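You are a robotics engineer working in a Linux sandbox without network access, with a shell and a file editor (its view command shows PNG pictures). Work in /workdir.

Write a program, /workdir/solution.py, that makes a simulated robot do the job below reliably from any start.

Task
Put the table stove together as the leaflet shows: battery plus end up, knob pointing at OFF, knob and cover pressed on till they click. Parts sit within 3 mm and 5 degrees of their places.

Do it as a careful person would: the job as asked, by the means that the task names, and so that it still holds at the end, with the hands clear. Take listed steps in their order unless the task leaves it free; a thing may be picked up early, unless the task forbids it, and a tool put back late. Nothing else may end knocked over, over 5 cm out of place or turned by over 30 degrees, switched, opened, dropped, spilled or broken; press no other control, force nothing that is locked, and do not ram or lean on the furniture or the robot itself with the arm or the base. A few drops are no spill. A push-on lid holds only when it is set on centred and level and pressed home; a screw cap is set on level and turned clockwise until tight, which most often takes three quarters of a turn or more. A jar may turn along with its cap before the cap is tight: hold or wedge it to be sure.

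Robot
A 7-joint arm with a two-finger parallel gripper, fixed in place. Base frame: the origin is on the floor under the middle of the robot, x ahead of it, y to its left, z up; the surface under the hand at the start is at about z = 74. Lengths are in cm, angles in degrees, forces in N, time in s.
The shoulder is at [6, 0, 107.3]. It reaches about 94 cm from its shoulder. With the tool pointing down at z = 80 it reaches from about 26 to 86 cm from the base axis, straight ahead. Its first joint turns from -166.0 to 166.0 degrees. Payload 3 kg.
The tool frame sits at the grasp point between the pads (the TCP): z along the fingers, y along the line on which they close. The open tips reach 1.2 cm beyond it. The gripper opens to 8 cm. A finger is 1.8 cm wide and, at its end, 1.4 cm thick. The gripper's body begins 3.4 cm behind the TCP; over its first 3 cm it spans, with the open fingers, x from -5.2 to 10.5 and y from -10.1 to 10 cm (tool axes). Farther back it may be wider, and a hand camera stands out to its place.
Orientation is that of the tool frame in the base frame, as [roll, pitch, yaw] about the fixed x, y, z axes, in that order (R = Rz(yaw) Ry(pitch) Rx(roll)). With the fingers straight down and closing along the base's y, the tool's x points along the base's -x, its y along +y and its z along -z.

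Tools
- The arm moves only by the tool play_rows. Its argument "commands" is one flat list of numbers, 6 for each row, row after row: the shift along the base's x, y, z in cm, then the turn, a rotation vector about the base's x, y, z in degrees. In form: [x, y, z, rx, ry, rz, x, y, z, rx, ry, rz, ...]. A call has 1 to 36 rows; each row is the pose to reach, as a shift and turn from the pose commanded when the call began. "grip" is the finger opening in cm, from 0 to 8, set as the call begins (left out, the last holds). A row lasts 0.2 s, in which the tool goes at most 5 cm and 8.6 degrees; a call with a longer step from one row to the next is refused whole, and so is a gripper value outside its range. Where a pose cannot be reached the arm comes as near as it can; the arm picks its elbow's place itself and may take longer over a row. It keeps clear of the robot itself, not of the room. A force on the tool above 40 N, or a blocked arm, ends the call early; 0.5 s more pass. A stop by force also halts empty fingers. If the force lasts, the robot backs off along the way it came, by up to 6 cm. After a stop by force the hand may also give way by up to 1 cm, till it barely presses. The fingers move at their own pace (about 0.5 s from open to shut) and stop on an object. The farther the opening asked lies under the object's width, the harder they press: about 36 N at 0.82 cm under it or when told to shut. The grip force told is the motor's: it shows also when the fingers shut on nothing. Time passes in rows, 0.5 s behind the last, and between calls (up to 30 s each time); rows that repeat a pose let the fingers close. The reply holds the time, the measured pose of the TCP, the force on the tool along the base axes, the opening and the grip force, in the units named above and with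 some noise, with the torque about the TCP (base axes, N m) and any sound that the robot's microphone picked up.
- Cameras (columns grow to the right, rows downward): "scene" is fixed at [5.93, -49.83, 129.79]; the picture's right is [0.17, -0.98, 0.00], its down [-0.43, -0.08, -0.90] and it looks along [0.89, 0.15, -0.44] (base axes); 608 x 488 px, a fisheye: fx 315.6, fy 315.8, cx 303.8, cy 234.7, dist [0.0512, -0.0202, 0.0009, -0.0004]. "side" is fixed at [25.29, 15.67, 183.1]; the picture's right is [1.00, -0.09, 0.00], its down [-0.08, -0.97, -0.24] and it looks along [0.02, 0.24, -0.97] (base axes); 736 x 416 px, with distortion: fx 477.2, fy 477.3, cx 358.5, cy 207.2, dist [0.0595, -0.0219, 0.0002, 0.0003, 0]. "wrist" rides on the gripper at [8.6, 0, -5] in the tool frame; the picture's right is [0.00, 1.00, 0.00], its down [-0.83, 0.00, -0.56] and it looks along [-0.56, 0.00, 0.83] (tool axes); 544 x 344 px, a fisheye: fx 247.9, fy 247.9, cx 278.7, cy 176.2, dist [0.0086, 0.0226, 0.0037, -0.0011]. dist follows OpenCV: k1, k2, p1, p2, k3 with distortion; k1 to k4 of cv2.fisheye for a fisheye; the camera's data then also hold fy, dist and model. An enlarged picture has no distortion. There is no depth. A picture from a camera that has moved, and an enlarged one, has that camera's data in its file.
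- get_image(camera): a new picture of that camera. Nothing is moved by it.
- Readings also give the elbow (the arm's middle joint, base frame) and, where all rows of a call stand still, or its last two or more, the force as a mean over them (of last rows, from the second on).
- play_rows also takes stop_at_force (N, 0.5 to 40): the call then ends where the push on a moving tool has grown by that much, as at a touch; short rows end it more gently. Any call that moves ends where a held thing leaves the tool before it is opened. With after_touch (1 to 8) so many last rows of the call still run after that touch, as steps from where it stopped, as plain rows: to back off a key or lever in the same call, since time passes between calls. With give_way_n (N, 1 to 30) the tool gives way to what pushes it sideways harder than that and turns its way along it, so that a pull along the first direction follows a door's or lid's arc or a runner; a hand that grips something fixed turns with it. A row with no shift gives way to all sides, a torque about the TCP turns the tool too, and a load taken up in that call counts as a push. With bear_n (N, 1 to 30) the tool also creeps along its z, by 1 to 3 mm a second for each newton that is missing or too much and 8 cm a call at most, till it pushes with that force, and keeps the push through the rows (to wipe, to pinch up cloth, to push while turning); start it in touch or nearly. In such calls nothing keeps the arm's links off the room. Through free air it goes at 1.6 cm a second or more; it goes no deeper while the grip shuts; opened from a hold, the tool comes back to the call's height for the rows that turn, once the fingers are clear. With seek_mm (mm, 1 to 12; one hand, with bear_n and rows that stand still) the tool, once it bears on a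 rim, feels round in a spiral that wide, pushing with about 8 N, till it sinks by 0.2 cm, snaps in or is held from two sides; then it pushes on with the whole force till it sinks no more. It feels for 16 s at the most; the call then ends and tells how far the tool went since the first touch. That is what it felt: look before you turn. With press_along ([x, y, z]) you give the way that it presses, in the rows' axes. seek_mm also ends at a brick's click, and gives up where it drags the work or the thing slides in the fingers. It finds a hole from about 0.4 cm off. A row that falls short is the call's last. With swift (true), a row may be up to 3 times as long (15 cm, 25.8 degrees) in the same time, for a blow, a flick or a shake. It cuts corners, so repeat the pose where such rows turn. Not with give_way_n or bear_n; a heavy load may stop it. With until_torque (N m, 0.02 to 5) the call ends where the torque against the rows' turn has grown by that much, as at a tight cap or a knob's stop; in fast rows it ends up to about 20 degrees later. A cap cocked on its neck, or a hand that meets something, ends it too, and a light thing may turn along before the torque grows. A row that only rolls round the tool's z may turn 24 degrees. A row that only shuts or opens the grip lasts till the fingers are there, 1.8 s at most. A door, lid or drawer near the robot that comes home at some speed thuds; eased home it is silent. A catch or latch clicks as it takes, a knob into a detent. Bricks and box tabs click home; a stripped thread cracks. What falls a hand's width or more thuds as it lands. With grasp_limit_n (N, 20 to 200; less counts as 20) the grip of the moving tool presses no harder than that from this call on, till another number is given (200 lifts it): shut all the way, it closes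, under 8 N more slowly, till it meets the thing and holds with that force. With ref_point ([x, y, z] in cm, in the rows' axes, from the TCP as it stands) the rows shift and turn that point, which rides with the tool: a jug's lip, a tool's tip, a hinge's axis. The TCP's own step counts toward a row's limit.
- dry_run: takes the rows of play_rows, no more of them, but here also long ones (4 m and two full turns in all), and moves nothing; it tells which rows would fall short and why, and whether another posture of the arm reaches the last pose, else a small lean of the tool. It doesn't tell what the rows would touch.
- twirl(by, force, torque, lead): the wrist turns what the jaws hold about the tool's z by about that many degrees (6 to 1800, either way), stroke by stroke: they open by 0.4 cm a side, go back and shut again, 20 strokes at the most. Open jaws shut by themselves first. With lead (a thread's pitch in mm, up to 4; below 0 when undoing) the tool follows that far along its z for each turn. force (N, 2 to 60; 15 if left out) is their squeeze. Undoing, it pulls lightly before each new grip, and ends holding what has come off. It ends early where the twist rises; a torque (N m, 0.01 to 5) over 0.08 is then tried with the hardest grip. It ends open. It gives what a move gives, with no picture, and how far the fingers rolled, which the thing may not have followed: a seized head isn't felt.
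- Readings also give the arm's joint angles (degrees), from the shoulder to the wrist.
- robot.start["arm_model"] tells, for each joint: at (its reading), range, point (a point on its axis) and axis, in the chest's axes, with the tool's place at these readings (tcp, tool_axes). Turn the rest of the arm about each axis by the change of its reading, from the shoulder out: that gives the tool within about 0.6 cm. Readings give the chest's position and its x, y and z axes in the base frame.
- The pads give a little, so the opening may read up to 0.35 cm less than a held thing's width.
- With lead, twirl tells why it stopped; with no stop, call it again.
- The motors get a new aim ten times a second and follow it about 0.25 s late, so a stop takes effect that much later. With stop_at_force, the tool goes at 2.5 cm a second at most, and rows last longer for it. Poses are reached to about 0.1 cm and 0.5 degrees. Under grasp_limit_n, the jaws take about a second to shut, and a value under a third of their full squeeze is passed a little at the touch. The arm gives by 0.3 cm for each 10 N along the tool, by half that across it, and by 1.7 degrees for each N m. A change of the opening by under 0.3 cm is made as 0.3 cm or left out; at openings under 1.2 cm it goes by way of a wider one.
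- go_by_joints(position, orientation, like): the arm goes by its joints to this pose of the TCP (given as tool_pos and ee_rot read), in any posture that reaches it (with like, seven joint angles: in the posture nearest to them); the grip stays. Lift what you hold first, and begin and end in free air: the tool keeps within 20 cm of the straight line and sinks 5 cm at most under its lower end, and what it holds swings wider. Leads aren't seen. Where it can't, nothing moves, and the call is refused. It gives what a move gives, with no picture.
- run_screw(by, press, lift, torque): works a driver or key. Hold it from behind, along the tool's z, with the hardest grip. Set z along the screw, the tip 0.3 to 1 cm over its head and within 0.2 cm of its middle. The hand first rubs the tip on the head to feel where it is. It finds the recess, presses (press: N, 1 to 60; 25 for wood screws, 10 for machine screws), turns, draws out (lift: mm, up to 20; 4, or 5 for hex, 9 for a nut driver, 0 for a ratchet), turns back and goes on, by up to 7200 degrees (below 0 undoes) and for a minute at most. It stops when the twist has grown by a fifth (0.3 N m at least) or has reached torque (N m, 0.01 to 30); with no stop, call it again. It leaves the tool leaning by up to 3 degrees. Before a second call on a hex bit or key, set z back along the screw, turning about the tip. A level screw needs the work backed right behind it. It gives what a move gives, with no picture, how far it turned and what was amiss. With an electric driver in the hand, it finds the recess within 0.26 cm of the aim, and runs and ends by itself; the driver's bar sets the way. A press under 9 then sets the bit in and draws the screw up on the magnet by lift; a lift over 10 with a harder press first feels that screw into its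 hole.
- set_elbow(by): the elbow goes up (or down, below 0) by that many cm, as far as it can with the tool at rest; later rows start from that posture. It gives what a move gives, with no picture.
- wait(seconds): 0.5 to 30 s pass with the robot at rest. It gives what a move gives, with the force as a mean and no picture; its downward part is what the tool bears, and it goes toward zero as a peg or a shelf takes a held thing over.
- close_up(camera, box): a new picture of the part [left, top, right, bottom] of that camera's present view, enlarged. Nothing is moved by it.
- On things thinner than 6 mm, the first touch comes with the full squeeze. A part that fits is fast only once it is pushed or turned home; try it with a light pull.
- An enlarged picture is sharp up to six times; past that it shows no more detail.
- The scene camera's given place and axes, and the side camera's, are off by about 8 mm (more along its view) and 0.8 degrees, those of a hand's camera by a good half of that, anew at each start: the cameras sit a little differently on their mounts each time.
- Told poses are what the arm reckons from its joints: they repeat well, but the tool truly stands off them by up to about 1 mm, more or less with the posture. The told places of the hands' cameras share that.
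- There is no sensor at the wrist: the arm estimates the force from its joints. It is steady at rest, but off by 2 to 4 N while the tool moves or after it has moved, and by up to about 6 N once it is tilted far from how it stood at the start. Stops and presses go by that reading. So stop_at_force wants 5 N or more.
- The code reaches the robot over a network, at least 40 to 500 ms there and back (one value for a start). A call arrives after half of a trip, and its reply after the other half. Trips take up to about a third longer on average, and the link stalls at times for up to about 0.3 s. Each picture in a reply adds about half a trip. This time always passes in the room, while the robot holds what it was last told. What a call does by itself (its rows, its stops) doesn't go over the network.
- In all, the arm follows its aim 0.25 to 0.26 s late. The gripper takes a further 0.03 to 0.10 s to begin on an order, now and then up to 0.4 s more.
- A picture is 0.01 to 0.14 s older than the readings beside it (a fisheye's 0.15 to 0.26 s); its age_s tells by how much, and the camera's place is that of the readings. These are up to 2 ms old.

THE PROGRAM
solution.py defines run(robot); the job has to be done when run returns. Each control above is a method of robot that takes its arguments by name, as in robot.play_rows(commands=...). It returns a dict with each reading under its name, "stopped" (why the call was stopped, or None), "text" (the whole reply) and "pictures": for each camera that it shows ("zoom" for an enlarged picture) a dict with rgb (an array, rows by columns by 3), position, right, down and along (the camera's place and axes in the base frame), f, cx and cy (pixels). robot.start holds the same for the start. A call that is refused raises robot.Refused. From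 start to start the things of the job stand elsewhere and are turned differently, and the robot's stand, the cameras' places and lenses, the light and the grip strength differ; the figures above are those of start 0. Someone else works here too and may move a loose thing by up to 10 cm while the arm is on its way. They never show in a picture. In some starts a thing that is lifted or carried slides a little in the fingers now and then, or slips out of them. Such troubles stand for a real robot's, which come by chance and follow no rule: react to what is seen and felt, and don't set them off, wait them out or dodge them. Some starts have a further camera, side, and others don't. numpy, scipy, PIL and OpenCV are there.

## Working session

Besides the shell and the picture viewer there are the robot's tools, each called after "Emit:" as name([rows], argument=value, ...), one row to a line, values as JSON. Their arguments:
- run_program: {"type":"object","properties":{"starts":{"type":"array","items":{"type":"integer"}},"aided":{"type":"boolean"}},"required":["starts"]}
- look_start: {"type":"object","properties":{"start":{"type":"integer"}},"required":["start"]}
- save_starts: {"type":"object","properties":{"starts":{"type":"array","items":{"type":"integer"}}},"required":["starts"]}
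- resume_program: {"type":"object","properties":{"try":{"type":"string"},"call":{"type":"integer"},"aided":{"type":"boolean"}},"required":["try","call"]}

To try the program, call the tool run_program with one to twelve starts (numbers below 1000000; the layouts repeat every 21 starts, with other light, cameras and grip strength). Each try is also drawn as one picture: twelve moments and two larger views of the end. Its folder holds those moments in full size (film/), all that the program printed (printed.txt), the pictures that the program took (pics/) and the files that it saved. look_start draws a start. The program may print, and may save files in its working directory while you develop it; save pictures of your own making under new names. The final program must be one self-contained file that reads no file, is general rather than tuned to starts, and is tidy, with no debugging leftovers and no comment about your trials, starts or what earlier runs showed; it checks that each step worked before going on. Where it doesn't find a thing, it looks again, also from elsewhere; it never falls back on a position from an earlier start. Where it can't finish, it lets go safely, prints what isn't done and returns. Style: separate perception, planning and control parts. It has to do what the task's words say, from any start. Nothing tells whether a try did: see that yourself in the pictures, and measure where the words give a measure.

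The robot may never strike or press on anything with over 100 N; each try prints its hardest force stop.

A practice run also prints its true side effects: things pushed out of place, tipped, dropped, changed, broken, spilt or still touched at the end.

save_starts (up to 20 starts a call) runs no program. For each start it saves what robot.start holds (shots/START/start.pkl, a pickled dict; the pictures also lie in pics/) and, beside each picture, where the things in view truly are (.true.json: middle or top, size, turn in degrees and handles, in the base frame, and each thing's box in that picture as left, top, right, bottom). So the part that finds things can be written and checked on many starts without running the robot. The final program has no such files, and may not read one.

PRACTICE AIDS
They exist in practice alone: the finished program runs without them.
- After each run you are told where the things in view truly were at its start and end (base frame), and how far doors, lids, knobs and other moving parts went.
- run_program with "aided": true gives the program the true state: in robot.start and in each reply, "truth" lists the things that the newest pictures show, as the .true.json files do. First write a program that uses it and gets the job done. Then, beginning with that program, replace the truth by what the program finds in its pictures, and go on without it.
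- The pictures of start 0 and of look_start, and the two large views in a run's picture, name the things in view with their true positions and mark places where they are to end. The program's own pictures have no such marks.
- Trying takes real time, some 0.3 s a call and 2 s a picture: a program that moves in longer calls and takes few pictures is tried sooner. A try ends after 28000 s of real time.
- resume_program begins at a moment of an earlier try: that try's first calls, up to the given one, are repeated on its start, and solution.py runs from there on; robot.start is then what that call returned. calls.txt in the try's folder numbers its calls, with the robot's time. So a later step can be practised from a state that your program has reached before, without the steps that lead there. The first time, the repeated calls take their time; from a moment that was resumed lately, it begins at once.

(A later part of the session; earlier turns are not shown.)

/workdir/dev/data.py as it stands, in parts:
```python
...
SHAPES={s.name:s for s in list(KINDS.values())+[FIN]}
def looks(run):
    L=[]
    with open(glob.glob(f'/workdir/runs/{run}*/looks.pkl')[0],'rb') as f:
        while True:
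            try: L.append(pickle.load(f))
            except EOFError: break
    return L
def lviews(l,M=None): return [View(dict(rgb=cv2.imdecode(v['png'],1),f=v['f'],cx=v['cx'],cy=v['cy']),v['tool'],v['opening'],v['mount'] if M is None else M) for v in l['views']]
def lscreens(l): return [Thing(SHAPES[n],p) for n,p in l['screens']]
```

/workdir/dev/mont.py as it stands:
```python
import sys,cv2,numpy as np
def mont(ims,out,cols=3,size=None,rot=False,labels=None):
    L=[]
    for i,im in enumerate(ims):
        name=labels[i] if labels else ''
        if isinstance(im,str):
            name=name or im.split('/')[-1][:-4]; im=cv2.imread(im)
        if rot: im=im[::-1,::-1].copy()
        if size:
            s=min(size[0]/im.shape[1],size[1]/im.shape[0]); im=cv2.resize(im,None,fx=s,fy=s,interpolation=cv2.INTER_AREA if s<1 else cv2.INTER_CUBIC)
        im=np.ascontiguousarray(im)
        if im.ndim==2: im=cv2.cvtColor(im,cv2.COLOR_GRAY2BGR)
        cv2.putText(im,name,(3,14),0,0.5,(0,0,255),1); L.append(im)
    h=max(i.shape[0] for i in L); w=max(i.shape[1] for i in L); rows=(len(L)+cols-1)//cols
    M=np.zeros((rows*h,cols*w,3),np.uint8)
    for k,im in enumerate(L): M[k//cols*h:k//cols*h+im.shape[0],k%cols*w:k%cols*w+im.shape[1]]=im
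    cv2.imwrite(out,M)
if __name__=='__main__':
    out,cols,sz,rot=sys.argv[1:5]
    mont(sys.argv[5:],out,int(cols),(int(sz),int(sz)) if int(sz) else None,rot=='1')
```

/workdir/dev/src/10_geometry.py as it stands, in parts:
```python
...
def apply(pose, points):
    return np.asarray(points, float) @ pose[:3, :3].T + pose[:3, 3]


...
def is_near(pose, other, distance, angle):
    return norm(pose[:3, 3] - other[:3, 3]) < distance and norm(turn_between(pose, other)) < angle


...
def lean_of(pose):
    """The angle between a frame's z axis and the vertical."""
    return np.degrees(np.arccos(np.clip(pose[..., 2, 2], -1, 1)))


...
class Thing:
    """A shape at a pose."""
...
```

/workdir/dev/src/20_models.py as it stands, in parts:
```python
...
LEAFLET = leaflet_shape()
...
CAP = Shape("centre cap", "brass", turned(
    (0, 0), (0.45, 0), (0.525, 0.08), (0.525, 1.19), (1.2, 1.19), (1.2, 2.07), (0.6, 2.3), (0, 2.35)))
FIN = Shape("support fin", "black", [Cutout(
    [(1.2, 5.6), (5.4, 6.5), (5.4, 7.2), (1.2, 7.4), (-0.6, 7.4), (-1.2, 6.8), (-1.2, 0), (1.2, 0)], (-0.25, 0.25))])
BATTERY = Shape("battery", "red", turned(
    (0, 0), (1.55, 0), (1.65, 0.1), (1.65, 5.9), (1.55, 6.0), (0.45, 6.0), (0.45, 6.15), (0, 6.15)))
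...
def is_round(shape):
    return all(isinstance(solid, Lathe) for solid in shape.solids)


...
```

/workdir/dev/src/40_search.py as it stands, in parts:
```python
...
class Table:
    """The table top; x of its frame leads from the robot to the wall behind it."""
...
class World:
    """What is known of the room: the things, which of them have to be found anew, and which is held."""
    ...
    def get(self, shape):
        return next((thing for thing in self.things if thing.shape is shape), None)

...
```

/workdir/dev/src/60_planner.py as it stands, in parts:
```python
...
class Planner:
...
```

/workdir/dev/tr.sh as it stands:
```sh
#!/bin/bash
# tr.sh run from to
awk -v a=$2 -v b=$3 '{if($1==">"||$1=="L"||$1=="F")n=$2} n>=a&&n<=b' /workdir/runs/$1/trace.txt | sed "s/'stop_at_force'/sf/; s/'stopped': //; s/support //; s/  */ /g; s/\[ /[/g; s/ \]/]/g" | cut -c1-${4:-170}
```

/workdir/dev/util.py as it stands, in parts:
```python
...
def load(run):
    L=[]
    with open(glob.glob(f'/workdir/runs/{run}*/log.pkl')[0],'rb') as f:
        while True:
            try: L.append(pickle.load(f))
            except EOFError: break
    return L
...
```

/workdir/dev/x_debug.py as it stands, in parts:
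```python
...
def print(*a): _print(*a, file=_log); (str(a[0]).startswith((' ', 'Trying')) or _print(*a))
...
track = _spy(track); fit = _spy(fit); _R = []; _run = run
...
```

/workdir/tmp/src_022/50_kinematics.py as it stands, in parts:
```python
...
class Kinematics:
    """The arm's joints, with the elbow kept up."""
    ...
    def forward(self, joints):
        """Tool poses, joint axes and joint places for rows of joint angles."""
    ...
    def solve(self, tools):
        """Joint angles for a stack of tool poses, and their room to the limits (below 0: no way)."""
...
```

Emit:
run_program(starts=[12,13,20,2], aided=true)

```text
start 12: the program ran to its end; ended at 2672 s after 1079 calls; force stops 0; side effects: none; picture: runs/031_start12/film.png
truly, at the start (base frame, cm): table stove middle [55.6, 14.1, 77.5], turned -89.0 degrees; igniter middle [76.4, -12.7, 76.2], turned 54.0 degrees; flame probe middle [59.5, -32.7, 76.4], turned 175.0 degrees; burner head middle [45.4, 58.4, 76.3], turned -29.0 degrees; flame ring middle [54.8, 57.5, 74.7], turned -73.0 degrees; centre cap middle [37.2, -7.7, 75.2], turned 142.0 degrees; drip pan middle [57.0, 42.5, 75.0], turned -111.0 degrees; support fin middle [64.1, -7.7, 78.7], turned -1.0 degrees; support fin middle [64.0, -12.7, 78.7], turned -1.0 degrees; support fin middle [63.9, -17.7, 78.7], turned -1.0 degrees; support fin middle [63.9, -22.7, 78.7], turned -1.0 degrees; battery middle [43.6, 49.2, 77.1], turned 79.0 degrees; battery cover middle [43.1, -28.9, 75.4], turned 18.0 degrees; stove knob middle [44.7, -11.5, 75.4], turned -97.0 degrees
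truly, at the end (base frame, cm): table stove middle [55.6, 14.1, 77.5], turned -89.0 degrees; igniter middle [57.5, 19.5, 81.6], turned -68.0 degrees; flame probe middle [57.7, 15.9, 81.8], turned -94.0 degrees; burner head middle [54.3, 17.6, 81.7], turned 145.0 degrees; flame ring middle [54.3, 17.7, 83.4], turned -105.0 degrees; centre cap middle [54.3, 17.9, 84.5], turned -79.0 degrees; drip pan middle [54.3, 17.6, 80.0], turned 83.0 degrees; support fin middle [59.6, 12.4, 82.7], turned -43.0 degrees; support fin middle [59.5, 23.1, 82.7], turned 46.0 degrees; support fin middle [48.9, 22.8, 82.7], turned 136.0 degrees; support fin middle [49.0, 12.2, 82.7], turned -134.0 degrees; battery middle [60.4, 3.0, 78.3], turned 51.0 degrees; battery cover middle [60.4, 3.0, 80.5], turned 79.0 degrees; stove knob middle [48.8, 2.8, 80.6], turned -89.0 degrees
The stove is put together.
VERDICT ['centre cap 0.64 19']
real 2592s cpu 399s

start 13: the program ran to its end; ended at 3448 s after 1399 calls; force stops 0; side effects: none; picture: runs/031_start13/film.png
truly, at the start (base frame, cm): table stove middle [41.6, 48.6, 77.5], turned -45.0 degrees; igniter middle [55.0, 27.8, 76.2], turned -98.0 degrees; flame probe middle [70.4, 39.9, 77.4], turned -119.0 degrees; burner head middle [13.7, 57.1, 76.3], turned 63.0 degrees; flame ring middle [4.5, 73.0, 74.7], turned -56.0 degrees; centre cap middle [78.0, 16.1, 75.2], turned 45.0 degrees; drip pan middle [29.8, 71.9, 75.0], turned -47.0 degrees; support fin middle [61.8, 40.9, 78.7], turned 55.0 degrees; support fin middle [65.9, 38.0, 78.7], turned 55.0 degrees; support fin middle [70.0, 35.1, 78.7], turned 55.0 degrees; support fin middle [74.0, 32.2, 78.7], turned 55.0 degrees; battery middle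 [10.9, 67.4, 77.1], turned 120.0 degrees; battery cover middle [59.5, 16.4, 75.4], turned 17.0 degrees; stove knob middle [52.3, 24.0, 75.4], turned 125.0 degrees
truly, at the end (base frame, cm): table stove middle [41.6, 48.6, 77.5], turned -45.0 degrees; igniter middle [39.2, 53.8, 81.6], turned 159.0 degrees; flame probe middle [41.8, 51.3, 81.8], turned 172.0 degrees; burner head middle [38.2, 50.3, 81.7], turned 3.0 degrees; flame ring middle [38.2, 50.3, 83.4], turned -170.0 degrees; centre cap middle [38.2, 50.3, 84.0], turned -68.0 degrees; drip pan middle [38.2, 50.3, 80.0], turned -75.0 degrees; support fin middle [45.6, 50.1, 82.7], turned 1.0 degrees; support fin middle [38.1, 57.7, 82.7], turned 90.0 degrees; support fin middle [30.7, 50.2, 82.7], turned -180.0 degrees; support fin middle [38.2, 42.7, 82.7], turned -90.0 degrees; battery middle [52.7, 43.9, 78.3], turned 112.0 degrees; battery cover middle [52.7, 43.9, 80.5], turned 96.0 degrees; stove knob middle [44.5, 35.7, 80.6], turned -45.0 degrees
The stove is put together.
VERDICT ok
real 3827s cpu 1196s

start 20: the program ran to its end; ended at 1684 s after 617 calls; force stops 0; side effects: none; picture: runs/031_start20/film.png
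truly, at the start (base frame, cm): table stove middle [29.9, 40.8, 77.5], turned -132.0 degrees; igniter middle [27.4, 17.1, 76.2], turned 5.0 degrees; flame probe middle [39.2, 10.7, 76.4], turned -136.0 degrees; burner head middle [5.7, 55.1, 76.3], turned -18.0 degrees; flame ring middle [-4.9, 79.5, 74.7], turned 77.0 degrees; centre cap middle [44.0, 12.6, 75.2], turned -33.0 degrees; drip pan middle [14.2, 66.3, 75.0], turned 44.0 degrees; support fin middle [44.8, 30.6, 78.7], turned 45.0 degrees; support fin middle [48.4, 27.1, 78.7], turned 45.0 degrees; support fin middle [51.9, 23.6, 78.7], turned 45.0 degrees; support fin middle [55.4, 20.0, 78.7], turned 45.0 degrees; battery middle [9.3, 47.4, 77.1], turned 61.0 degrees; battery cover middle [50.9, 3.5, 75.4], turned -102.0 degrees; stove knob middle [38.4, 17.3, 75.4], turned -137.0 degrees
truly, at the end (base frame, cm): table stove middle [29.9, 40.8, 77.5], turned -132.0 degrees; igniter middle [34.9, 43.4, 81.6], turned 128.0 degrees; flame probe middle [32.6, 40.8, 81.8], turned 17.0 degrees; burner head middle [31.2, 44.3, 81.7], turned 29.0 degrees; flame ring middle [31.3, 44.4, 83.4], turned 65.0 degrees; centre cap middle [31.3, 44.4, 84.0], turned 58.0 degrees; drip pan middle [31.2, 44.3, 80.0], turned 60.0 degrees; support fin middle [17.3, 50.4, 74.2], turned 148.0 degrees; support fin middle [48.4, 27.0, 78.7], turned 45.0 degrees; support fin middle [51.9, 23.5, 78.7], turned 45.0 degrees; support fin middle [55.5, 20.0, 78.7], turned 45.0 degrees; battery middle [9.3, 47.4, 77.1], turned 61.0 degrees; battery cover middle [50.9, 3.5, 75.4], turned -102.0 degrees; stove knob middle [38.3, 17.4, 75.4], turned -137.0 degrees; parts stand middle [48.3, 23.4, 75.2], turned -45.0 degrees
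Not finished: the support fin could not be fitted. Not fitted: support fin, support fin, support fin, support fin, battery, battery cover, knob.
VERDICT ['support fin 19.77 42', 'support fin 20.56 42', 'support fin 16.03 90', 'support fin 12.51 90', 'battery 24.43 0', 'battery cover 36.44 0', 'knob 29.43 5']
real 1840s cpu 580s

start 2: the program ran to its end; ended at 2935 s after 1295 calls; force stops 0; side effects: none; picture: runs/031_start2/film.png
truly, at the start (base frame, cm): table stove middle [38.0, 38.0, 77.5], turned -45.0 degrees; igniter middle [48.2, 12.6, 76.2], turned -118.0 degrees; flame probe middle [55.0, 44.0, 76.4], turned -125.0 degrees; burner head middle [14.8, 47.8, 76.3], turned 19.0 degrees; flame ring middle [3.9, 54.4, 74.7], turned 163.0 degrees; centre cap middle [73.7, 13.4, 75.2], turned 55.0 degrees; drip pan middle [24.7, 59.2, 75.0], turned -45.0 degrees; support fin middle [57.4, 26.9, 78.7], turned 44.0 degrees; support fin middle [60.9, 23.3, 78.7], turned 44.0 degrees; support fin middle [64.3, 19.8, 78.7], turned 44.0 degrees; support fin middle [67.8, 16.2, 78.7], turned 44.0 degrees; battery middle [22.0, 73.9, 77.1], turned -98.0 degrees; battery cover middle [54.7, 8.7, 75.4], turned -141.0 degrees; stove knob middle [43.5, 16.1, 75.4], turned -2.0 degrees
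truly, at the end (base frame, cm): table stove middle [38.3, 37.7, 77.5], turned -44.0 degrees; igniter middle [35.9, 42.8, 81.6], turned -81.0 degrees; flame probe middle [38.4, 40.3, 81.8], turned 122.0 degrees; burner head middle [34.9, 39.2, 81.7], turned -40.0 degrees; flame ring middle [34.8, 39.3, 83.4], turned 124.0 degrees; centre cap middle [34.9, 39.3, 84.0], turned 114.0 degrees; drip pan middle [34.9, 39.1, 80.0], turned -88.0 degrees; support fin middle [42.3, 39.3, 82.7], turned 1.0 degrees; support fin middle [34.7, 46.4, 82.6], turned 91.0 degrees; support fin middle [27.4, 39.0, 82.7], turned -179.0 degrees; support fin middle [12.2, 57.0, 74.2], turned -1.0 degrees; battery middle [22.0, 73.9, 77.1], turned -98.0 degrees; battery cover middle [54.7, 8.7, 75.4], turned -141.0 degrees; stove knob middle [43.5, 16.1, 75.4], turned -2.0 degrees
Not finished: the support fin could not be fitted. Not fitted: support fin, battery, battery cover, knob.
VERDICT ['support fin 0.35 6', 'support fin 10.54 0', 'battery 49.19 0', 'battery cover 25.48 0', 'knob 10.35 42']
real 3407s cpu 1170s
```

```bash
cd /workdir/dev; ./sm.sh 031
```

```text
== 031_start12: 
 DROP; 136 head SLIP; F147 0.71 50°; F153 0.86 50°; G151 head w5.4 p-11; 155 battery gone; F168 0.76 0°; F174 0.75 0°; G172 head w5.4 p14; 
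 DROP; 226 drip pan SLIP; F235 0.78 24°; F241 0.76 24°; G239 pan w0.3 p-14; 
 DROP; 325 cap SLIP; F334 0.81 59°; F342 0.75 59°; G340 cap w2.4 p19; 369 cap shifted; 395 cap no seat; *; *; 
 DROP; 516 fin SLIP; F525 0.96 90°; F531 0.81 90°; G529 fin w2.4 p-25; F565 0.97 90°; F572 0.90 90°; 570 no room to take fin; F581 0.97 90°; F588 0.93 90°; G586 fin w6.6 p-40; 595 arm stuck (arm was bl; F603 0.97 90°; F609 0.95 90°; G607 fin w6.6 p-40; 618 arm stuck (arm was bl; F626 0.97 90°; F633 0.91 90°; 631 no room to take fin; F642 0.97 90°; F649 0.93 90°; G647 fin w6.6 p-40; 658 arm stuck (arm was bl; F672 0.97 90°; F678 0.95 90°; G676 fin w6.6 p-40; 685 arm stuck (arm was bl; F693 0.97 90°; F699 0.95 90°; G697 fin w6.6 p-40; 706 arm stuck (arm was bl; F716 0.96 90°; F725 0.94 90°; G721 fin w6.6 p-40; 733 arm stuck (arm was bl; F742 0.97 90°; F749 0.86 90°; G747 fin w6.6 p-40; 756 arm stuck (arm was bl; F765 0.96 90°; F772 0.95 90°; G770 fin w6.6 p-40; G827 fin w6.6 p-0; G868 fin w6.6 p0; G906 battery w3.3 p0; 
 DROP; 997 knob SLIP; F1018 0.78 0°; F1028 0.84 0°; G1024 knob w4.0 p-10; 
 VERDICT ['centre cap 0.64 19'];
== 031_start13: F45 0.39 0°; F51 0.62 0°; F59 0.37 1° !(13.8,0°); F66 0.16 27° !(13.5,0°); F72 0.65 0°; 
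 DROP; 89 igniter SLIP; F98 0.43 90°; F105 0.53 90°; F113 0.53 90°; G111 igniter w1.2 p25; 
 DROP; 265 ring SLIP; F274 0.83 0°; F282 0.77 0°; G280 ring w5.8 p0; 
 DROP; 339 cap SLIP; F350 0.74 180°; F356 0.61 180°; G354 cap w2.4 p30; F387 0.81 59°; F393 0.63 59°; G391 cap w2.4 p-49; 427 cap no seat; 
 DROP; 501 fin SLIP; F516 0.89 90°; F522 0.82 90°; 520 no room to take fin; F530 0.90 90°; F541 0.81 90°; 537 no room to take fin; F550 0.83 90°; F557 0.87 90°; 555 no room to take fin; F564 0.80 90°; F577 0.85 90°; G569 fin w1.4 p20; F610 0.95 90°; F616 0.93 90°; 614 no room to take fin; F624 0.95 90°; F631 0.94 90°; 629 no room to take fin; F639 0.95 90°; F647 0.94 90°; G645 fin w2.4 p-40; 679 fin no seat; 684 arm stuck (it fell short); G712 fin w6.6 p5; G757 fin w6.6 p-0; 
 DROP; 776 fin SLIP; F792 0.55 70° !(18.7,93°); F798 0.43 118° !(18.2,93°); F805 0.20 119° !(18.3,93°); F811 0.46 93°; F822 0.44 98°; F828 0.23 84° !(16.9,93°); F836 0.13 90° !(17.2,93°); G834 fin w2.4 p-20; F867 0.96 90°; F873 0.91 90°; G871 fin w2.4 p25; 903 fin no seat; F942 0.62 91°; F951 0.66 91°; G949 fin w7.4 p-10; F980 0.95 90°; F986 0.93 90°; G984 fin w6.6 p15; G1034 fin w6.6 p0; G1080 fin w6.6 p-0; G1118 battery w3.3 p0; 
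 DROP; 1136 battery SLIP; F1145 0.75 0°; F1151 0.74 0°; G1149 battery w3.3 p0; 
 DROP; 1215 battery cover SLIP; F1224 0.70 17°; F1230 0.62 20°; G1228 cover w5.0 p20; 
 DROP; 1290 knob SLIP; F1299 0.76 131°; F1308 0.75 131°; G1306 knob w4.0 p30; F1341 0.81 0°; F1348 0.83 0°; G1346 knob w4.0 p0; 
 VERDICT ok;
== 031_start2: F45 0.33 2°; F51 0.56 0°; 
 DROP; 67 igniter SLIP; F78 0.40 90°; F91 0.64 90°; G89 igniter w4.5 p-0; F121 0.58 90°; F127 0.47 90°; F136 0.52 90°; G134 igniter w1.2 p-40; 
 DROP; 193 probe SLIP; F208 0.34 90° !(0.4,90°); F215 0.59 90°; G213 probe w4.8 p5; F247 0.58 90°; F253 0.52 90°; F261 0.34 90°; F269 0.51 90°; F277 0.59 90°; G275 probe w1.2 p-40; 
 DROP; 404 ring SLIP; F413 0.82 0°; F421 0.77 0°; G417 ring w5.8 p-0; 
 DROP; 473 cap SLIP; F484 0.75 0°; F491 0.73 0°; G489 cap w2.4 p-0; 534 cap no seat; 
 DROP; 595 fin SLIP; F606 0.65 90°; F614 0.60 90°; G610 fin w7.4 p-25; F642 0.94 90°; F650 0.93 90°; 646 no room to take fin; F658 0.95 90°; F664 0.92 90°; 662 no room to take fin; F673 0.94 90°; F679 0.92 90°; 677 no room to take fin; F686 0.95 90°; F692 0.93 90°; 690 no room to take fin; F699 0.95 90°; F705 0.92 90°; 703 no room to take fin; F712 0.94 90°; F718 0.92 90°; 716 no room to take fin; F725 0.96 90°; F732 0.93 90°; 730 no room to take fin; F739 0.94 90°; F745 0.92 90°; G743 fin w2.4 p5; F776 0.94 90°; F786 0.92 90°; G780 fin w2.4 p25; G843 fin w6.6 p4; 857 fingers missed fin; G864 fin w6.6 p-20; G907 fin w6.6 p1; G945 fin w6.6 p-0; G995 fin w6.6 p-10; F1043 0.72 90° !(0.9,106°); F1050 0.63 90° !(0.9,106°); G1048 fin w7.4 p-5; 1063 fingers missed fin; F1070 0.59 86° !(1.3,108°); F1078 0.59 88° !(1.1,108°); 1074 no room to take fin; F1093 0.58 90° !(1.2,108°); F1102 0.58 104°; 1098 no room to take fin; F1119 0.72 90° !(1.2,108°); F1125 0.64 84°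 !(1.4,108°); 1123 no room to take fin; F1138 0.61 90° !(1.1,108°); F1145 0.61 89° !(1.1,108°); 1143 no room to take fin; F1158 0.57 109°; F1165 0.67 109°; G1163 fin w2.4 p-10; F1199 0.94 90°; F1206 0.92 90°; 1204 no room to take fin; F1215 0.95 90°; F1221 0.92 90°; 1219 no room to take fin; F1230 0.96 90°; F1236 0.92 90°; 1234 no room to take fin; F1243 0.95 90°; F1249 0.92 90°; 1247 no room to take fin; F1258 0.94 90°; F1264 0.93 90°; 1262 no room to take fin; F1271 0.95 90°; F1277 0.92 90°; 1275 no room to take fin; F1284 0.95 90°; F1290 0.92 90°; 1288 no room to take fin; 
 Not finished: the support fin could not be fitted. Not fitted: support fin, battery, battery cover, knob.; 
 VERDICT ['support fin 0.35 6', 'support fin 10.54 0', 'battery 49.19 0', 'battery cover 25.48 0', 'knob 10.35 42'];
== 031_start20: 143 drip pan gone; F154 0.83 0°; F160 0.81 0°; G158 pan w0.3 p-10; 
 DROP; 247 cap SLIP; F257 0.64 57°; F264 0.56 59°; G262 cap w2.4 p-15; 
 DROP; 356 fin SLIP; F367 0.46 90° !(3.6,90°); F373 0.67 90°; G371 fin w1.05 p-10; F414 0.32 83° !(0.6,90°); F420 0.82 90°; G418 fin w0.5 p-55; 434 fin SLIP; F444 0.93 90°; F451 0.91 90°; G449 fin w2.4 p-30; 466 fingers missed fin; F475 0.91 90°; F490 0.82 90°; 484 no room to take fin; F497 0.91 90°; F503 0.86 90°; 501 no room to take fin; F510 0.92 90°; F517 0.75 91°; 515 no room to take fin; F524 0.91 90°; F532 0.81 90°; 530 no room to take fin; F540 0.91 90°; F546 0.85 90°; 544 no room to take fin; F553 0.93 90°; F560 0.88 90°; 558 no room to take fin; F567 0.91 90°; F573 0.86 90°; 571 no room to take fin; F580 0.91 90°; F586 0.87 90°; 584 no room to take fin; F593 0.92 90°; F599 0.86 90°; 597 no room to take fin; F606 0.92 90°; F612 0.79 90°; 610 no room to take fin; 
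 Not finished: the support fin could not be fitted. Not fitted: support fin, support fin, support fin, support fin, battery, battery cover, knob.; 
 VERDICT ['support fin 19.77 42', 'support fin 20.56 42', 'support fin 16.03 90', 'support fin 12.51 90', 'battery 24.43 0', 'battery cover 36.44 0', ';
```

```bash
cd /workdir/dev && ./tr.sh 031_start12 346 485 150 | grep -v "fit_base" | sed -E 's/J \[.*//; s/yaw [-0-9.]* //; s/centre //; s/t=[0-9]* //' | cut -c1-125; ./tr.sh 031_start12 592 596 230
```

```text
 L 354 look_at cap 0.83 [-0.03 -0.01 0.] [-0. 0. -0.] err [0.06 -0.06 0.01] tilt 59 59.0
 > 355 n=20 {sf: 8} [52.82 3.95 80.87] F [0.1 -0.4 1.4] w 4.2 0.0 
 L 357 look_at cap 0.92 [0.09 0. -0.07] [0.1 0. 0.1] err [-0.04 -0.02 0.04] tilt 59 59.0
 > 358 n=4 {'grip': 0} [52.82 3.95 80.87] F [0.2 -0.4 1.5] w 2.28 27.8 
 > 359 n=7 [52.77 3.93 82.7] F [0.2 -0.8 -1.5] w 2.28 27.9 
 L 361 look_in_hand cap 0.75 [0.02 -0.04 -0.] [0.8 -0.1 0.6] err [-0.1 0.01 0.07] tilt 59 59.1
 > 362 n=22 {sf: 10} [55. 17.82 88.61] F [-1.2 -2.7 -0.8] w 2.28 27.7 
 > 363 n=2 {sf: 10} [54.99 17.81 88.6] F [-0.9 -2.7 -0.9] w 2.28 28.1 
 L 368 look_in_hand cap 0.71 [-0. -0.01 0.01] [0.1 0.1 0.1] err [0.09 0.01 0.06] tilt 0 0.4
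 > 369 n=8 {sf: 8} [54.32 17.62 87.2] F [-1.5 -2.2 0.5] w 2.28 28.0 
 L 374 look_in_hand cap 0.69 [-0.13 -0.09 0.49] [1.9 -7.8 1.4] err [0.25 -0.28 -0.4] tilt 0 8.1
Trying again: the cap has shifted in the fingers.
 > 375 n=7 [54.36 17.68 91.22] F [-0.9 -1.3 -0.8] w 2.28 28.1 
 L 377 look_in_hand cap 0.41 [-0.8 0.08 -0.62] [0. -0.7 -0.1] err [-0.3 0.49 -0.43] tilt 0 8.7
 > 378 n=17 {sf: 10} [54.2 17.34 89.19] F [0.8 -1.7 -1.6] w 2.28 27.8 
 L 383 look_in_hand cap 0.53 [-0.47 0.21 0.59] [-2.1 -2.1 -2.6] err [0.06 0.47 -1.26] tilt 9 4.0
 > 384 n=6 {sf: 8} [54.38 17.54 88.61] F [0.4 -2.4 -0.5] w 2.28 28.4 
 L 389 look_in_hand cap 0.68 [0.87 -0.31 -0.37] [2.8 -0.8 3.4] err [0.06 0. -0.34] tilt 10 4.8
 > 390 n=6 {sf: 8} [54.55 17.8 87.74] F [1.2 -2.1 0.1] w 2.28 27.9 
 > 391 n=19 {sf: 7} [54.62 17.84 86.59] F [2.2 -3.2 1.1] w 2.28 28.2 {'row 13: FORCE; LINE'}
 > 392 n=10 {sf: 10} [54.65 17.85 86.59] F [1.2 -3.4 0.6] w 2.28 28.2 {'row 5: FORCE; LINE'}
 > 393 n=10 {sf: 13} [54.66 17.87 86.57] F [1.6 -3.4 -0.4] w 2.28 28.1 {'row 6: FORCE; LINE'}
 > 394 n=10 {sf: 16} [54.66 17.86 86.49] F [1.5 -2.5 1.1] w 2.28 27.6 {'row 8: FORCE; LINE'}
 > 395 n=10 {sf: 21} [54.85 17.98 86.09] F [1.6 -2.4 18.9] w 2.28 27.4 
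Trying again: the cap did not find its seat.
 > 396 n=7 [54.76 17.6 89.37] F [0.4 -1.8 -1.3] w 2.28 28.4 
 L 398 look_in_hand cap 0.66 [0.19 -0.01 -0.12] [-0. -0.2 -0.] err [0.09 0.03 -0.17] tilt 17 0.4
 > 399 n=10 {sf: 10} [54.6 17.7 88.83] F [1.2 -3.1 -1.6] w 2.28 28.3 
 L 404 look_in_hand cap 0.68 [0.52 0.06 -0.41] [-0.8 0.4 -0.9] err [0.09 -0.04 0.45] tilt 17 1.3
 > 405 n=8 {sf: 8} [54.62 17.73 86.85] F [0.7 -1.8 -0.4] w 2.28 28.3 
 L 410 look_in_hand cap 0.61 [0.01 0.04 0.01] [-0.7 0.5 -0.9] err [0.13 -0.02 0.49] tilt 16 1.1
 > 411 n=5 {sf: 8} [54.6 17.65 86.85] F [1. -1.3 -1.] w 2.28 28.3 
 > 412 n=18 {sf: 7} [54.67 17.65 86.66] F [0.4 -2.2 -0.4] w 2.28 27.8 {'row 5: FORCE; LINE'}
 > 413 n=18 {sf: 10} [54.7 17.72 86.41] F [2.3 -3.1 -0.5] w 2.28 28.3 {'row 7: FORCE; LINE'}
 > 414 n=4 {'bear_n': 10, 'seek_mm': 3, 'press_along': [0, 0, -1]} [54.79 17.67 86.09] F [3.4 -2.2 6.2] w 2.28 28.2 {'the too
 > 415 n=14 {sf: 13} [54.91 17.79 86.04] F [1.9 -3.9 0.3] w 2.28 27.8 {'row 6: FORCE; LINE'}
 > 416 n=13 {sf: 16} [54.98 17.78 86.04] F [1.7 -4.3 0.3] w 2.28 28.5 {'row 7: FORCE; LINE'}
Trying again: the cap did not find its seat.
 > 417 n=7 [54.96 17.62 90.02] F [0.9 -3.2 -3.] w 2.28 27.8 
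 L 419 look_in_hand cap 0.68 [-0.04 -0.02 0.02] [0.3 -0.3 0.3] err [0.18 0.04 0.31] tilt 25 0.8
 > 420 n=14 {sf: 10} [54.56 17.95 88.2] F [0.8 -2.4 0.] w 2.28 28.2 
 L 425 look_in_hand cap 0.69 [-0. -0.01 -0.01] [0.2 -0.2 0.2] err [0.09 0.16 0.29] tilt 25 0.7
 > 426 n=7 {sf: 8} [54.57 18. 86.89] F [0.9 -1.9 1.7] w 2.28 27.4 
 > 427 n=4 [54.48 17.98 86.86] F [1.6 -2.1 1.3] w 2.28 27.6 
 L 432 look_in_hand cap 0.76 [-0.01 -0. 0.] [0.1 -0. 0.1] err [0.1 0.09 0.24] tilt 25 0.3
 > 433 n=5 {sf: 8} [54.48 17.98 86.86] F [1.5 -2.3 1.4] w 2.28 27.7 
 > 434 n=4 [54.38 17.97 86.86] F [1.9 -2. 1.] w 2.28 28.3 
 > 435 n=8 {sf: 7} [54.4 18.02 86.41] F [1.3 -1. 2.9] w 2.28 27.8 {'row 6: FORCE; LINE'}
 > 436 n=4 {sf: 10} [54.44 18.05 86.15] F [1.8 -1.2 2.1] w 2.28 28.0 {'row 4: FORCE; LINE'}
Trying again: the cap did not find its seat.
 > 437 n=7 [54.51 17.87 90.12] F [0.8 -2.2 -1.8] w 2.28 28.0 
 L 439 look_in_hand cap 0.74 [0. -0.01 -0.01] [0.1 -0. 0.1] err [0.03 0.08 0.31] tilt 25 0.5
 > 440 n=12 {sf: 10} [54.09 17.94 88.25] F [-1.6 -1.2 0.1] w 2.28 28.2 
 L 445 look_in_hand cap 0.70 [-0.01 -0. 0.01] [0.1 0. 0.1] err [-0.06 0.18 0.23] tilt 26 0.6
 > 446 n=7 {sf: 8} [54.11 17.92 86.94] F [-1. -1.3 1.5] w 2.28 27.8 
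 L 451 look_in_hand cap 0.75 [0.01 -0. -0.01] [0. -0.1 0.] err [-0.04 0.16 0.23] tilt 26 0.7
 > 452 n=5 {sf: 8} [54.11 17.92 86.94] F [-0.8 -1.3 1.6] w 2.28 28.2 
 > 453 n=8 {sf: 7} [54.14 17.99 86.51] F [-1.4 -1.1 2.9] w 2.28 28.0 {'row 7: FORCE; LINE'}
 > 454 n=5 {sf: 10} [54.11 18. 86.45] F [-1.9 -1.6 1.] w 2.28 28.4 {'row 5: FORCE; LINE'}
 > 455 n=4 {'bear_n': 10, 'seek_mm': 3, 'press_along': [0, 0, -1]} [53.95 18.13 85.92] F [0.5 -1. 9.7] w 2.28 28.0 {'the tool
 > 456 n=2 [53.88 18.09 85.95] F [1. 0.2 2.] w 2.28 27.7 
 > 457 n=4 {'grip': 3.28} [53.82 18.02 85.94] F [-0.4 -0.8 1.3] w 3.28 0.0 
 > 458 n=11 [54.11 18.2 93.88] F [-1.5 -1.6 -1.1] w 3.28 0.1 
 L 461 look_on_seat cap 0.55 [-0.01 0. 0.02] [0.2 -1.3 0.1] err [0.13 -0.2 -0.47] tilt 21 1.4
 G fin cost 0.0 w 6.6 open 8.0 roll -97 pitch 0 (0.4s)
 > 462 n=17 [64.06 -7.92 89.51] F [-1.2 -0.4 -1.] w 3.28 0.2 
 > 463 n=4 {'grip': 8.0} [64.05 -7.92 89.52] F [-1.1 -0.5 -1.1] w 8.0 0.2 
 L 467 look_at fin 0.80 [-0.06 0.05 0.01] [0. 0. -0.3] err [0.01 -0.05 -0.] tilt 0 0.0
 > 468 n=20 {sf: 8} [64.02 -7.88 81.49] F [-2. -1.7 1.1] w 8.0 0.0 
 > 469 n=4 [64.02 -7.73 81.61] F [-1.9 -2.1 0.] w 8.0 0.0 
 L 471 look_at fin 0.93 [-0.11 -0.02 0.01] [-0. -0. -0.] err [0.03 0.06 -0.01] tilt 0 0.0
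 > 472 n=4 {'grip': 0} [64.06 -7.73 81.61] F [-2.4 -1.7 -0.1] w 6.6 27.9 
 > 473 n=7 [64.06 -7.72 83.43] F [-2.4 -1.6 -1.2] w 6.6 27.7 
 L 475 look_in_hand fin 0.86 [0.02 -0.08 -0.02] [0.6 -0.2 1.1] err [0. 0.08 0.01] tilt 0 0.6
 > 476 n=16 {sf: 10} [59.55 12.33 89.25] F [0.9 -1.6 -1.3] w 6.6 27.7 
 L 481 look_in_hand fin 0.88 [0.01 0.01 0.01] [-0.2 0.3 -0.3] err [0.04 0.11 0.01] tilt 1 0.3
 > 482 n=7 {sf: 8} [59.56 12.34 87.63] F [-1.4 -1.5 -1.3] w 6.6 28.1 
 > 483 n=4 [59.57 12.33 87.7] F [-1.2 -1.2 -1.7] w 6.6 27.9 
 L 594 look_at fin 0.97 [-0.01 -0.07 -0.01] [0.1 0. -0.1] err [-0.02 0.02 0.07] yaw 150.0 tilt 90 90.0
 > 595 t=1459 n=20 {sf: 8} [58.18 42.62 80.52] F [-0.8 -2.4 -0.8] w 8.0 0.0 {'row 11: the arm was blocked (forearm on something outside); the commanded pose is now the measured one', 'hardest press of base, trunk or arm so far': '
Trying again: the arm did not get through (stopped in row 11: the arm was blocked (forearm on something outside); the commanded pose is now the measured one).
 > 596 t=1462 n=7 [58.11 42.67 84.41] F [-0.7 -1.4 -2.] w 8.0 0.0 {'hardest press of base, trunk or arm so far': '44 N', 'stops so far': 1}
```

```bash
cd /workdir/runs/031_start12 && python ../../dev/mont.py /workdir/tmp/m.png 4 370 0 ov/368_0.jpg ov/374_0.jpg ov/377_0.jpg ov/383_0.jpg ov/398_0.jpg ov/419_0.jpg ov/432_0.jpg ov/461_0.jpg; grep -E "^ > (595|618|658|685|706|733|756|778) " trace.txt | sed -E "s/\{'stop_at[^}]*\}//; s/F \[.*hardest//" | cut -c1-200; grep -c . trace.txt; ls film
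```

```text
 > 595 t=1459 n=20  [58.18 42.62 80.52]  press of base, trunk or arm so far': '44 N', 'stops so far': 1} J [   1   54   30   98 -118   -4 -107]
 > 618 t=1523 n=20  [58.22 42.69 80.55]  press of base, trunk or arm so far': '44 N', 'stops so far': 2} J [   4   53   28   96 -121   -6 -103]
 > 658 t=1636 n=20  [58.59 42.28 80.17]  press of base, trunk or arm so far': '45 N', 'stops so far': 3} J [   4   54   27   94 -129   -6  -95]
 > 685 t=1703 n=20  [58.   42.76 80.68]  press of base, trunk or arm so far': '45 N', 'stops so far': 4} J [   3   53   28   97 -119   -6 -105]
 > 706 t=1765 n=20  [57.18 43.17 81.47]  press of base, trunk or arm so far': '45 N', 'stops so far': 5} J [   0   52   32  101 -112   -3 -113]
 > 733 t=1837 n=20  [57.56 41.89 78.98]  press of base, trunk or arm so far': '45 N', 'stops so far': 6}
 > 756 t=1904 n=20  [57.81 41.8  78.84]  press of base, trunk or arm so far': '45 N', 'stops so far': 7}
723
00_0s.png
01_51s.png
02_137s.png
03_233s.png
04_374s.png
05_634s.png
06_881s.png
07_1222s.png
08_1512s.png
09_1861s.png
10_2176s.png
11_2672s.png
```

View /workdir/tmp/m.png

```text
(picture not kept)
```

```bash
cd /workdir/dev && cat >> data.py <<'E'
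def state(run,n):
    with open(glob.glob(f'/workdir/runs/{run}*/states.pkl')[0],'rb') as f:
        while (s:=pickle.load(f))['n']<n: pass
    W=World(Table(*s['table']),[Thing(SHAPES[a],p) for a,p in s['things']]); W.doubtful=[W.things[i] for i in s['doubtful']]; W.held=s['held'] and W.things[s['held']]
    return W,Planner(Kinematics(pickle.load(open('/workdir/runs/010_start0/start.pkl','rb'))),W),s
E
cat > t.py <<'E'
from data import *
np.set_printoptions(precision=1)
W,P,s=state('031_start12',595); K=P.kinematics
for J in ([1,54,30,98,-118,-4,-107],[0,52,32,101,-112,-3,-113]):
    T,ax,pl=K.forward(np.array([J],float)); print(T[0,:3,3],'elbow',pl[0,3],'wrist',pl[0,5],'j7',pl[0,6],'ax6',ax[0,5]); j,r=K.solve(T); print(j,r,K.forward(j)[2][0,5])
for n in (733,756):
    W,P,s=state('031_start12',n); j,r=K.solve([s['aim']]); T,ax,pl=K.forward(j); print(j,r,pl[0,3],pl[0,5],ax[0,5])
print([(t.shape.name,t.middle) for t in W.things if t.shape in (FIN,CAP,BATTERY,LEAFLET)])
E
python t.py; grep -E "^ > (733|756) " ../runs/031_start12/trace.txt | cut -c1-200
cat > t_jump.py <<'E'
from data import *
_fit=fit; R=[]
def fit(v,t,*a,**k):
    r=_fit(v,t,*a,**k); R.append((r,t.pose)); return r
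for run in sys.argv[1:]:
  for d in sorted(glob.glob(f'/workdir/runs/{run}*')):
    prev=None
    for l in looks(d.split('/')[-1]):
        if l.get('who')=='look_at': prev=None
        if l.get('who')=='look_in_hand' and l['truth'] and l['args'][0][4]<20:
            t=Thing(SHAPES[l['name']],l['before']); R.clear(); track(lviews(l),t,lscreens(l),*l['args'])
            if len(R)==2:
                e=[norm(apply(p,t.shape.middle)-l['truth']['centre']) for _,p in R]
                if R[1][0]>R[0][0]+.02 and not is_near(R[0][1],R[1][1],.08,20 if is_round(t.shape) else 2): print(d[-11:],l['n'],l['name'][-7:],'first' if prev is None else f'prev {prev:.2f}',*[f'| {r:.2f} e{x:.2f} t{lean_of(p)-l["truth"]["tilt"]:.0f}' for (r,p),x in zip(R,e)],flush=True)
            prev=l['r']
E
export OMP_NUM_THREADS=1; python t_jump.py 031 > /tmp/o1 & python t_jump.py 024 023 > /tmp/o2; wait; cat /tmp/o1 /tmp/o2
```

```text
[58.3 42.  80.1] elbow [ 35.7   4.6 120.1] wrist [57.6 24.6 94.3] j7 [54.9 36.5 87.7] ax6 [-0.6 -0.5 -0.6]
[[  16.3   46.8   13.9  114.1  -42.1  -18.2 -172. ]] [14.8] [49.  24.3 90.3]
[57.4 43.1 81.9] elbow [ 35.2   4.4 121.2] wrist [56.3 25.2 95.5] j7 [54.1 37.5 89.5] ax6 [-0.7 -0.4 -0.6]
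[[  16.2   44.4   15.3  115.5  -42.4  -17.2 -171.3]] [15.8] [48.5 25.1 92. ]
[[  17.7   48.    12.2  114.3  -42.6  -20.6 -171.9]] [12.4] [ 33.   10.4 122.5] [48.6 23.9 89. ] [-0.9  0.4 -0.1]
[[  16.8   48.4   13.   113.9  -43.   -20.  -172. ]] [13.] [ 33.2  10.1 122.3] [48.8 23.8 89. ] [-0.9  0.4 -0.1]
[('support fin', array([59.6, 12.5, 82.9])), ('support fin', array([59.5, 44.9, 74.2])), ('support fin', array([ 64. , -17.8,  78.7])), ('support fin', array([ 63.9, -22.8,  78.7])), ('leaflet', array([87. , 17.2, 87.2])), ('battery', array([42.9, 48.4, 77.1])), ('centre cap', array([54.2, 17.6, 84. ]))]
 > 733 t=1837 n=20 {'stop_at_force': 8} [57.56 41.89 78.98] F [-1.5 -0.7 -1.7] w 8.0 0.1 {'stopped': 'row 16: the arm was blocked (forearm on something outside); the commanded pose is now the measured
 > 756 t=1904 n=20 {'stop_at_force': 8} [57.81 41.8  78.84] F [-1.4 -0.1 -1.8] w 8.0 0.1 {'stopped': 'row 16: the arm was blocked (forearm on something outside); the commanded pose is now the measured
```

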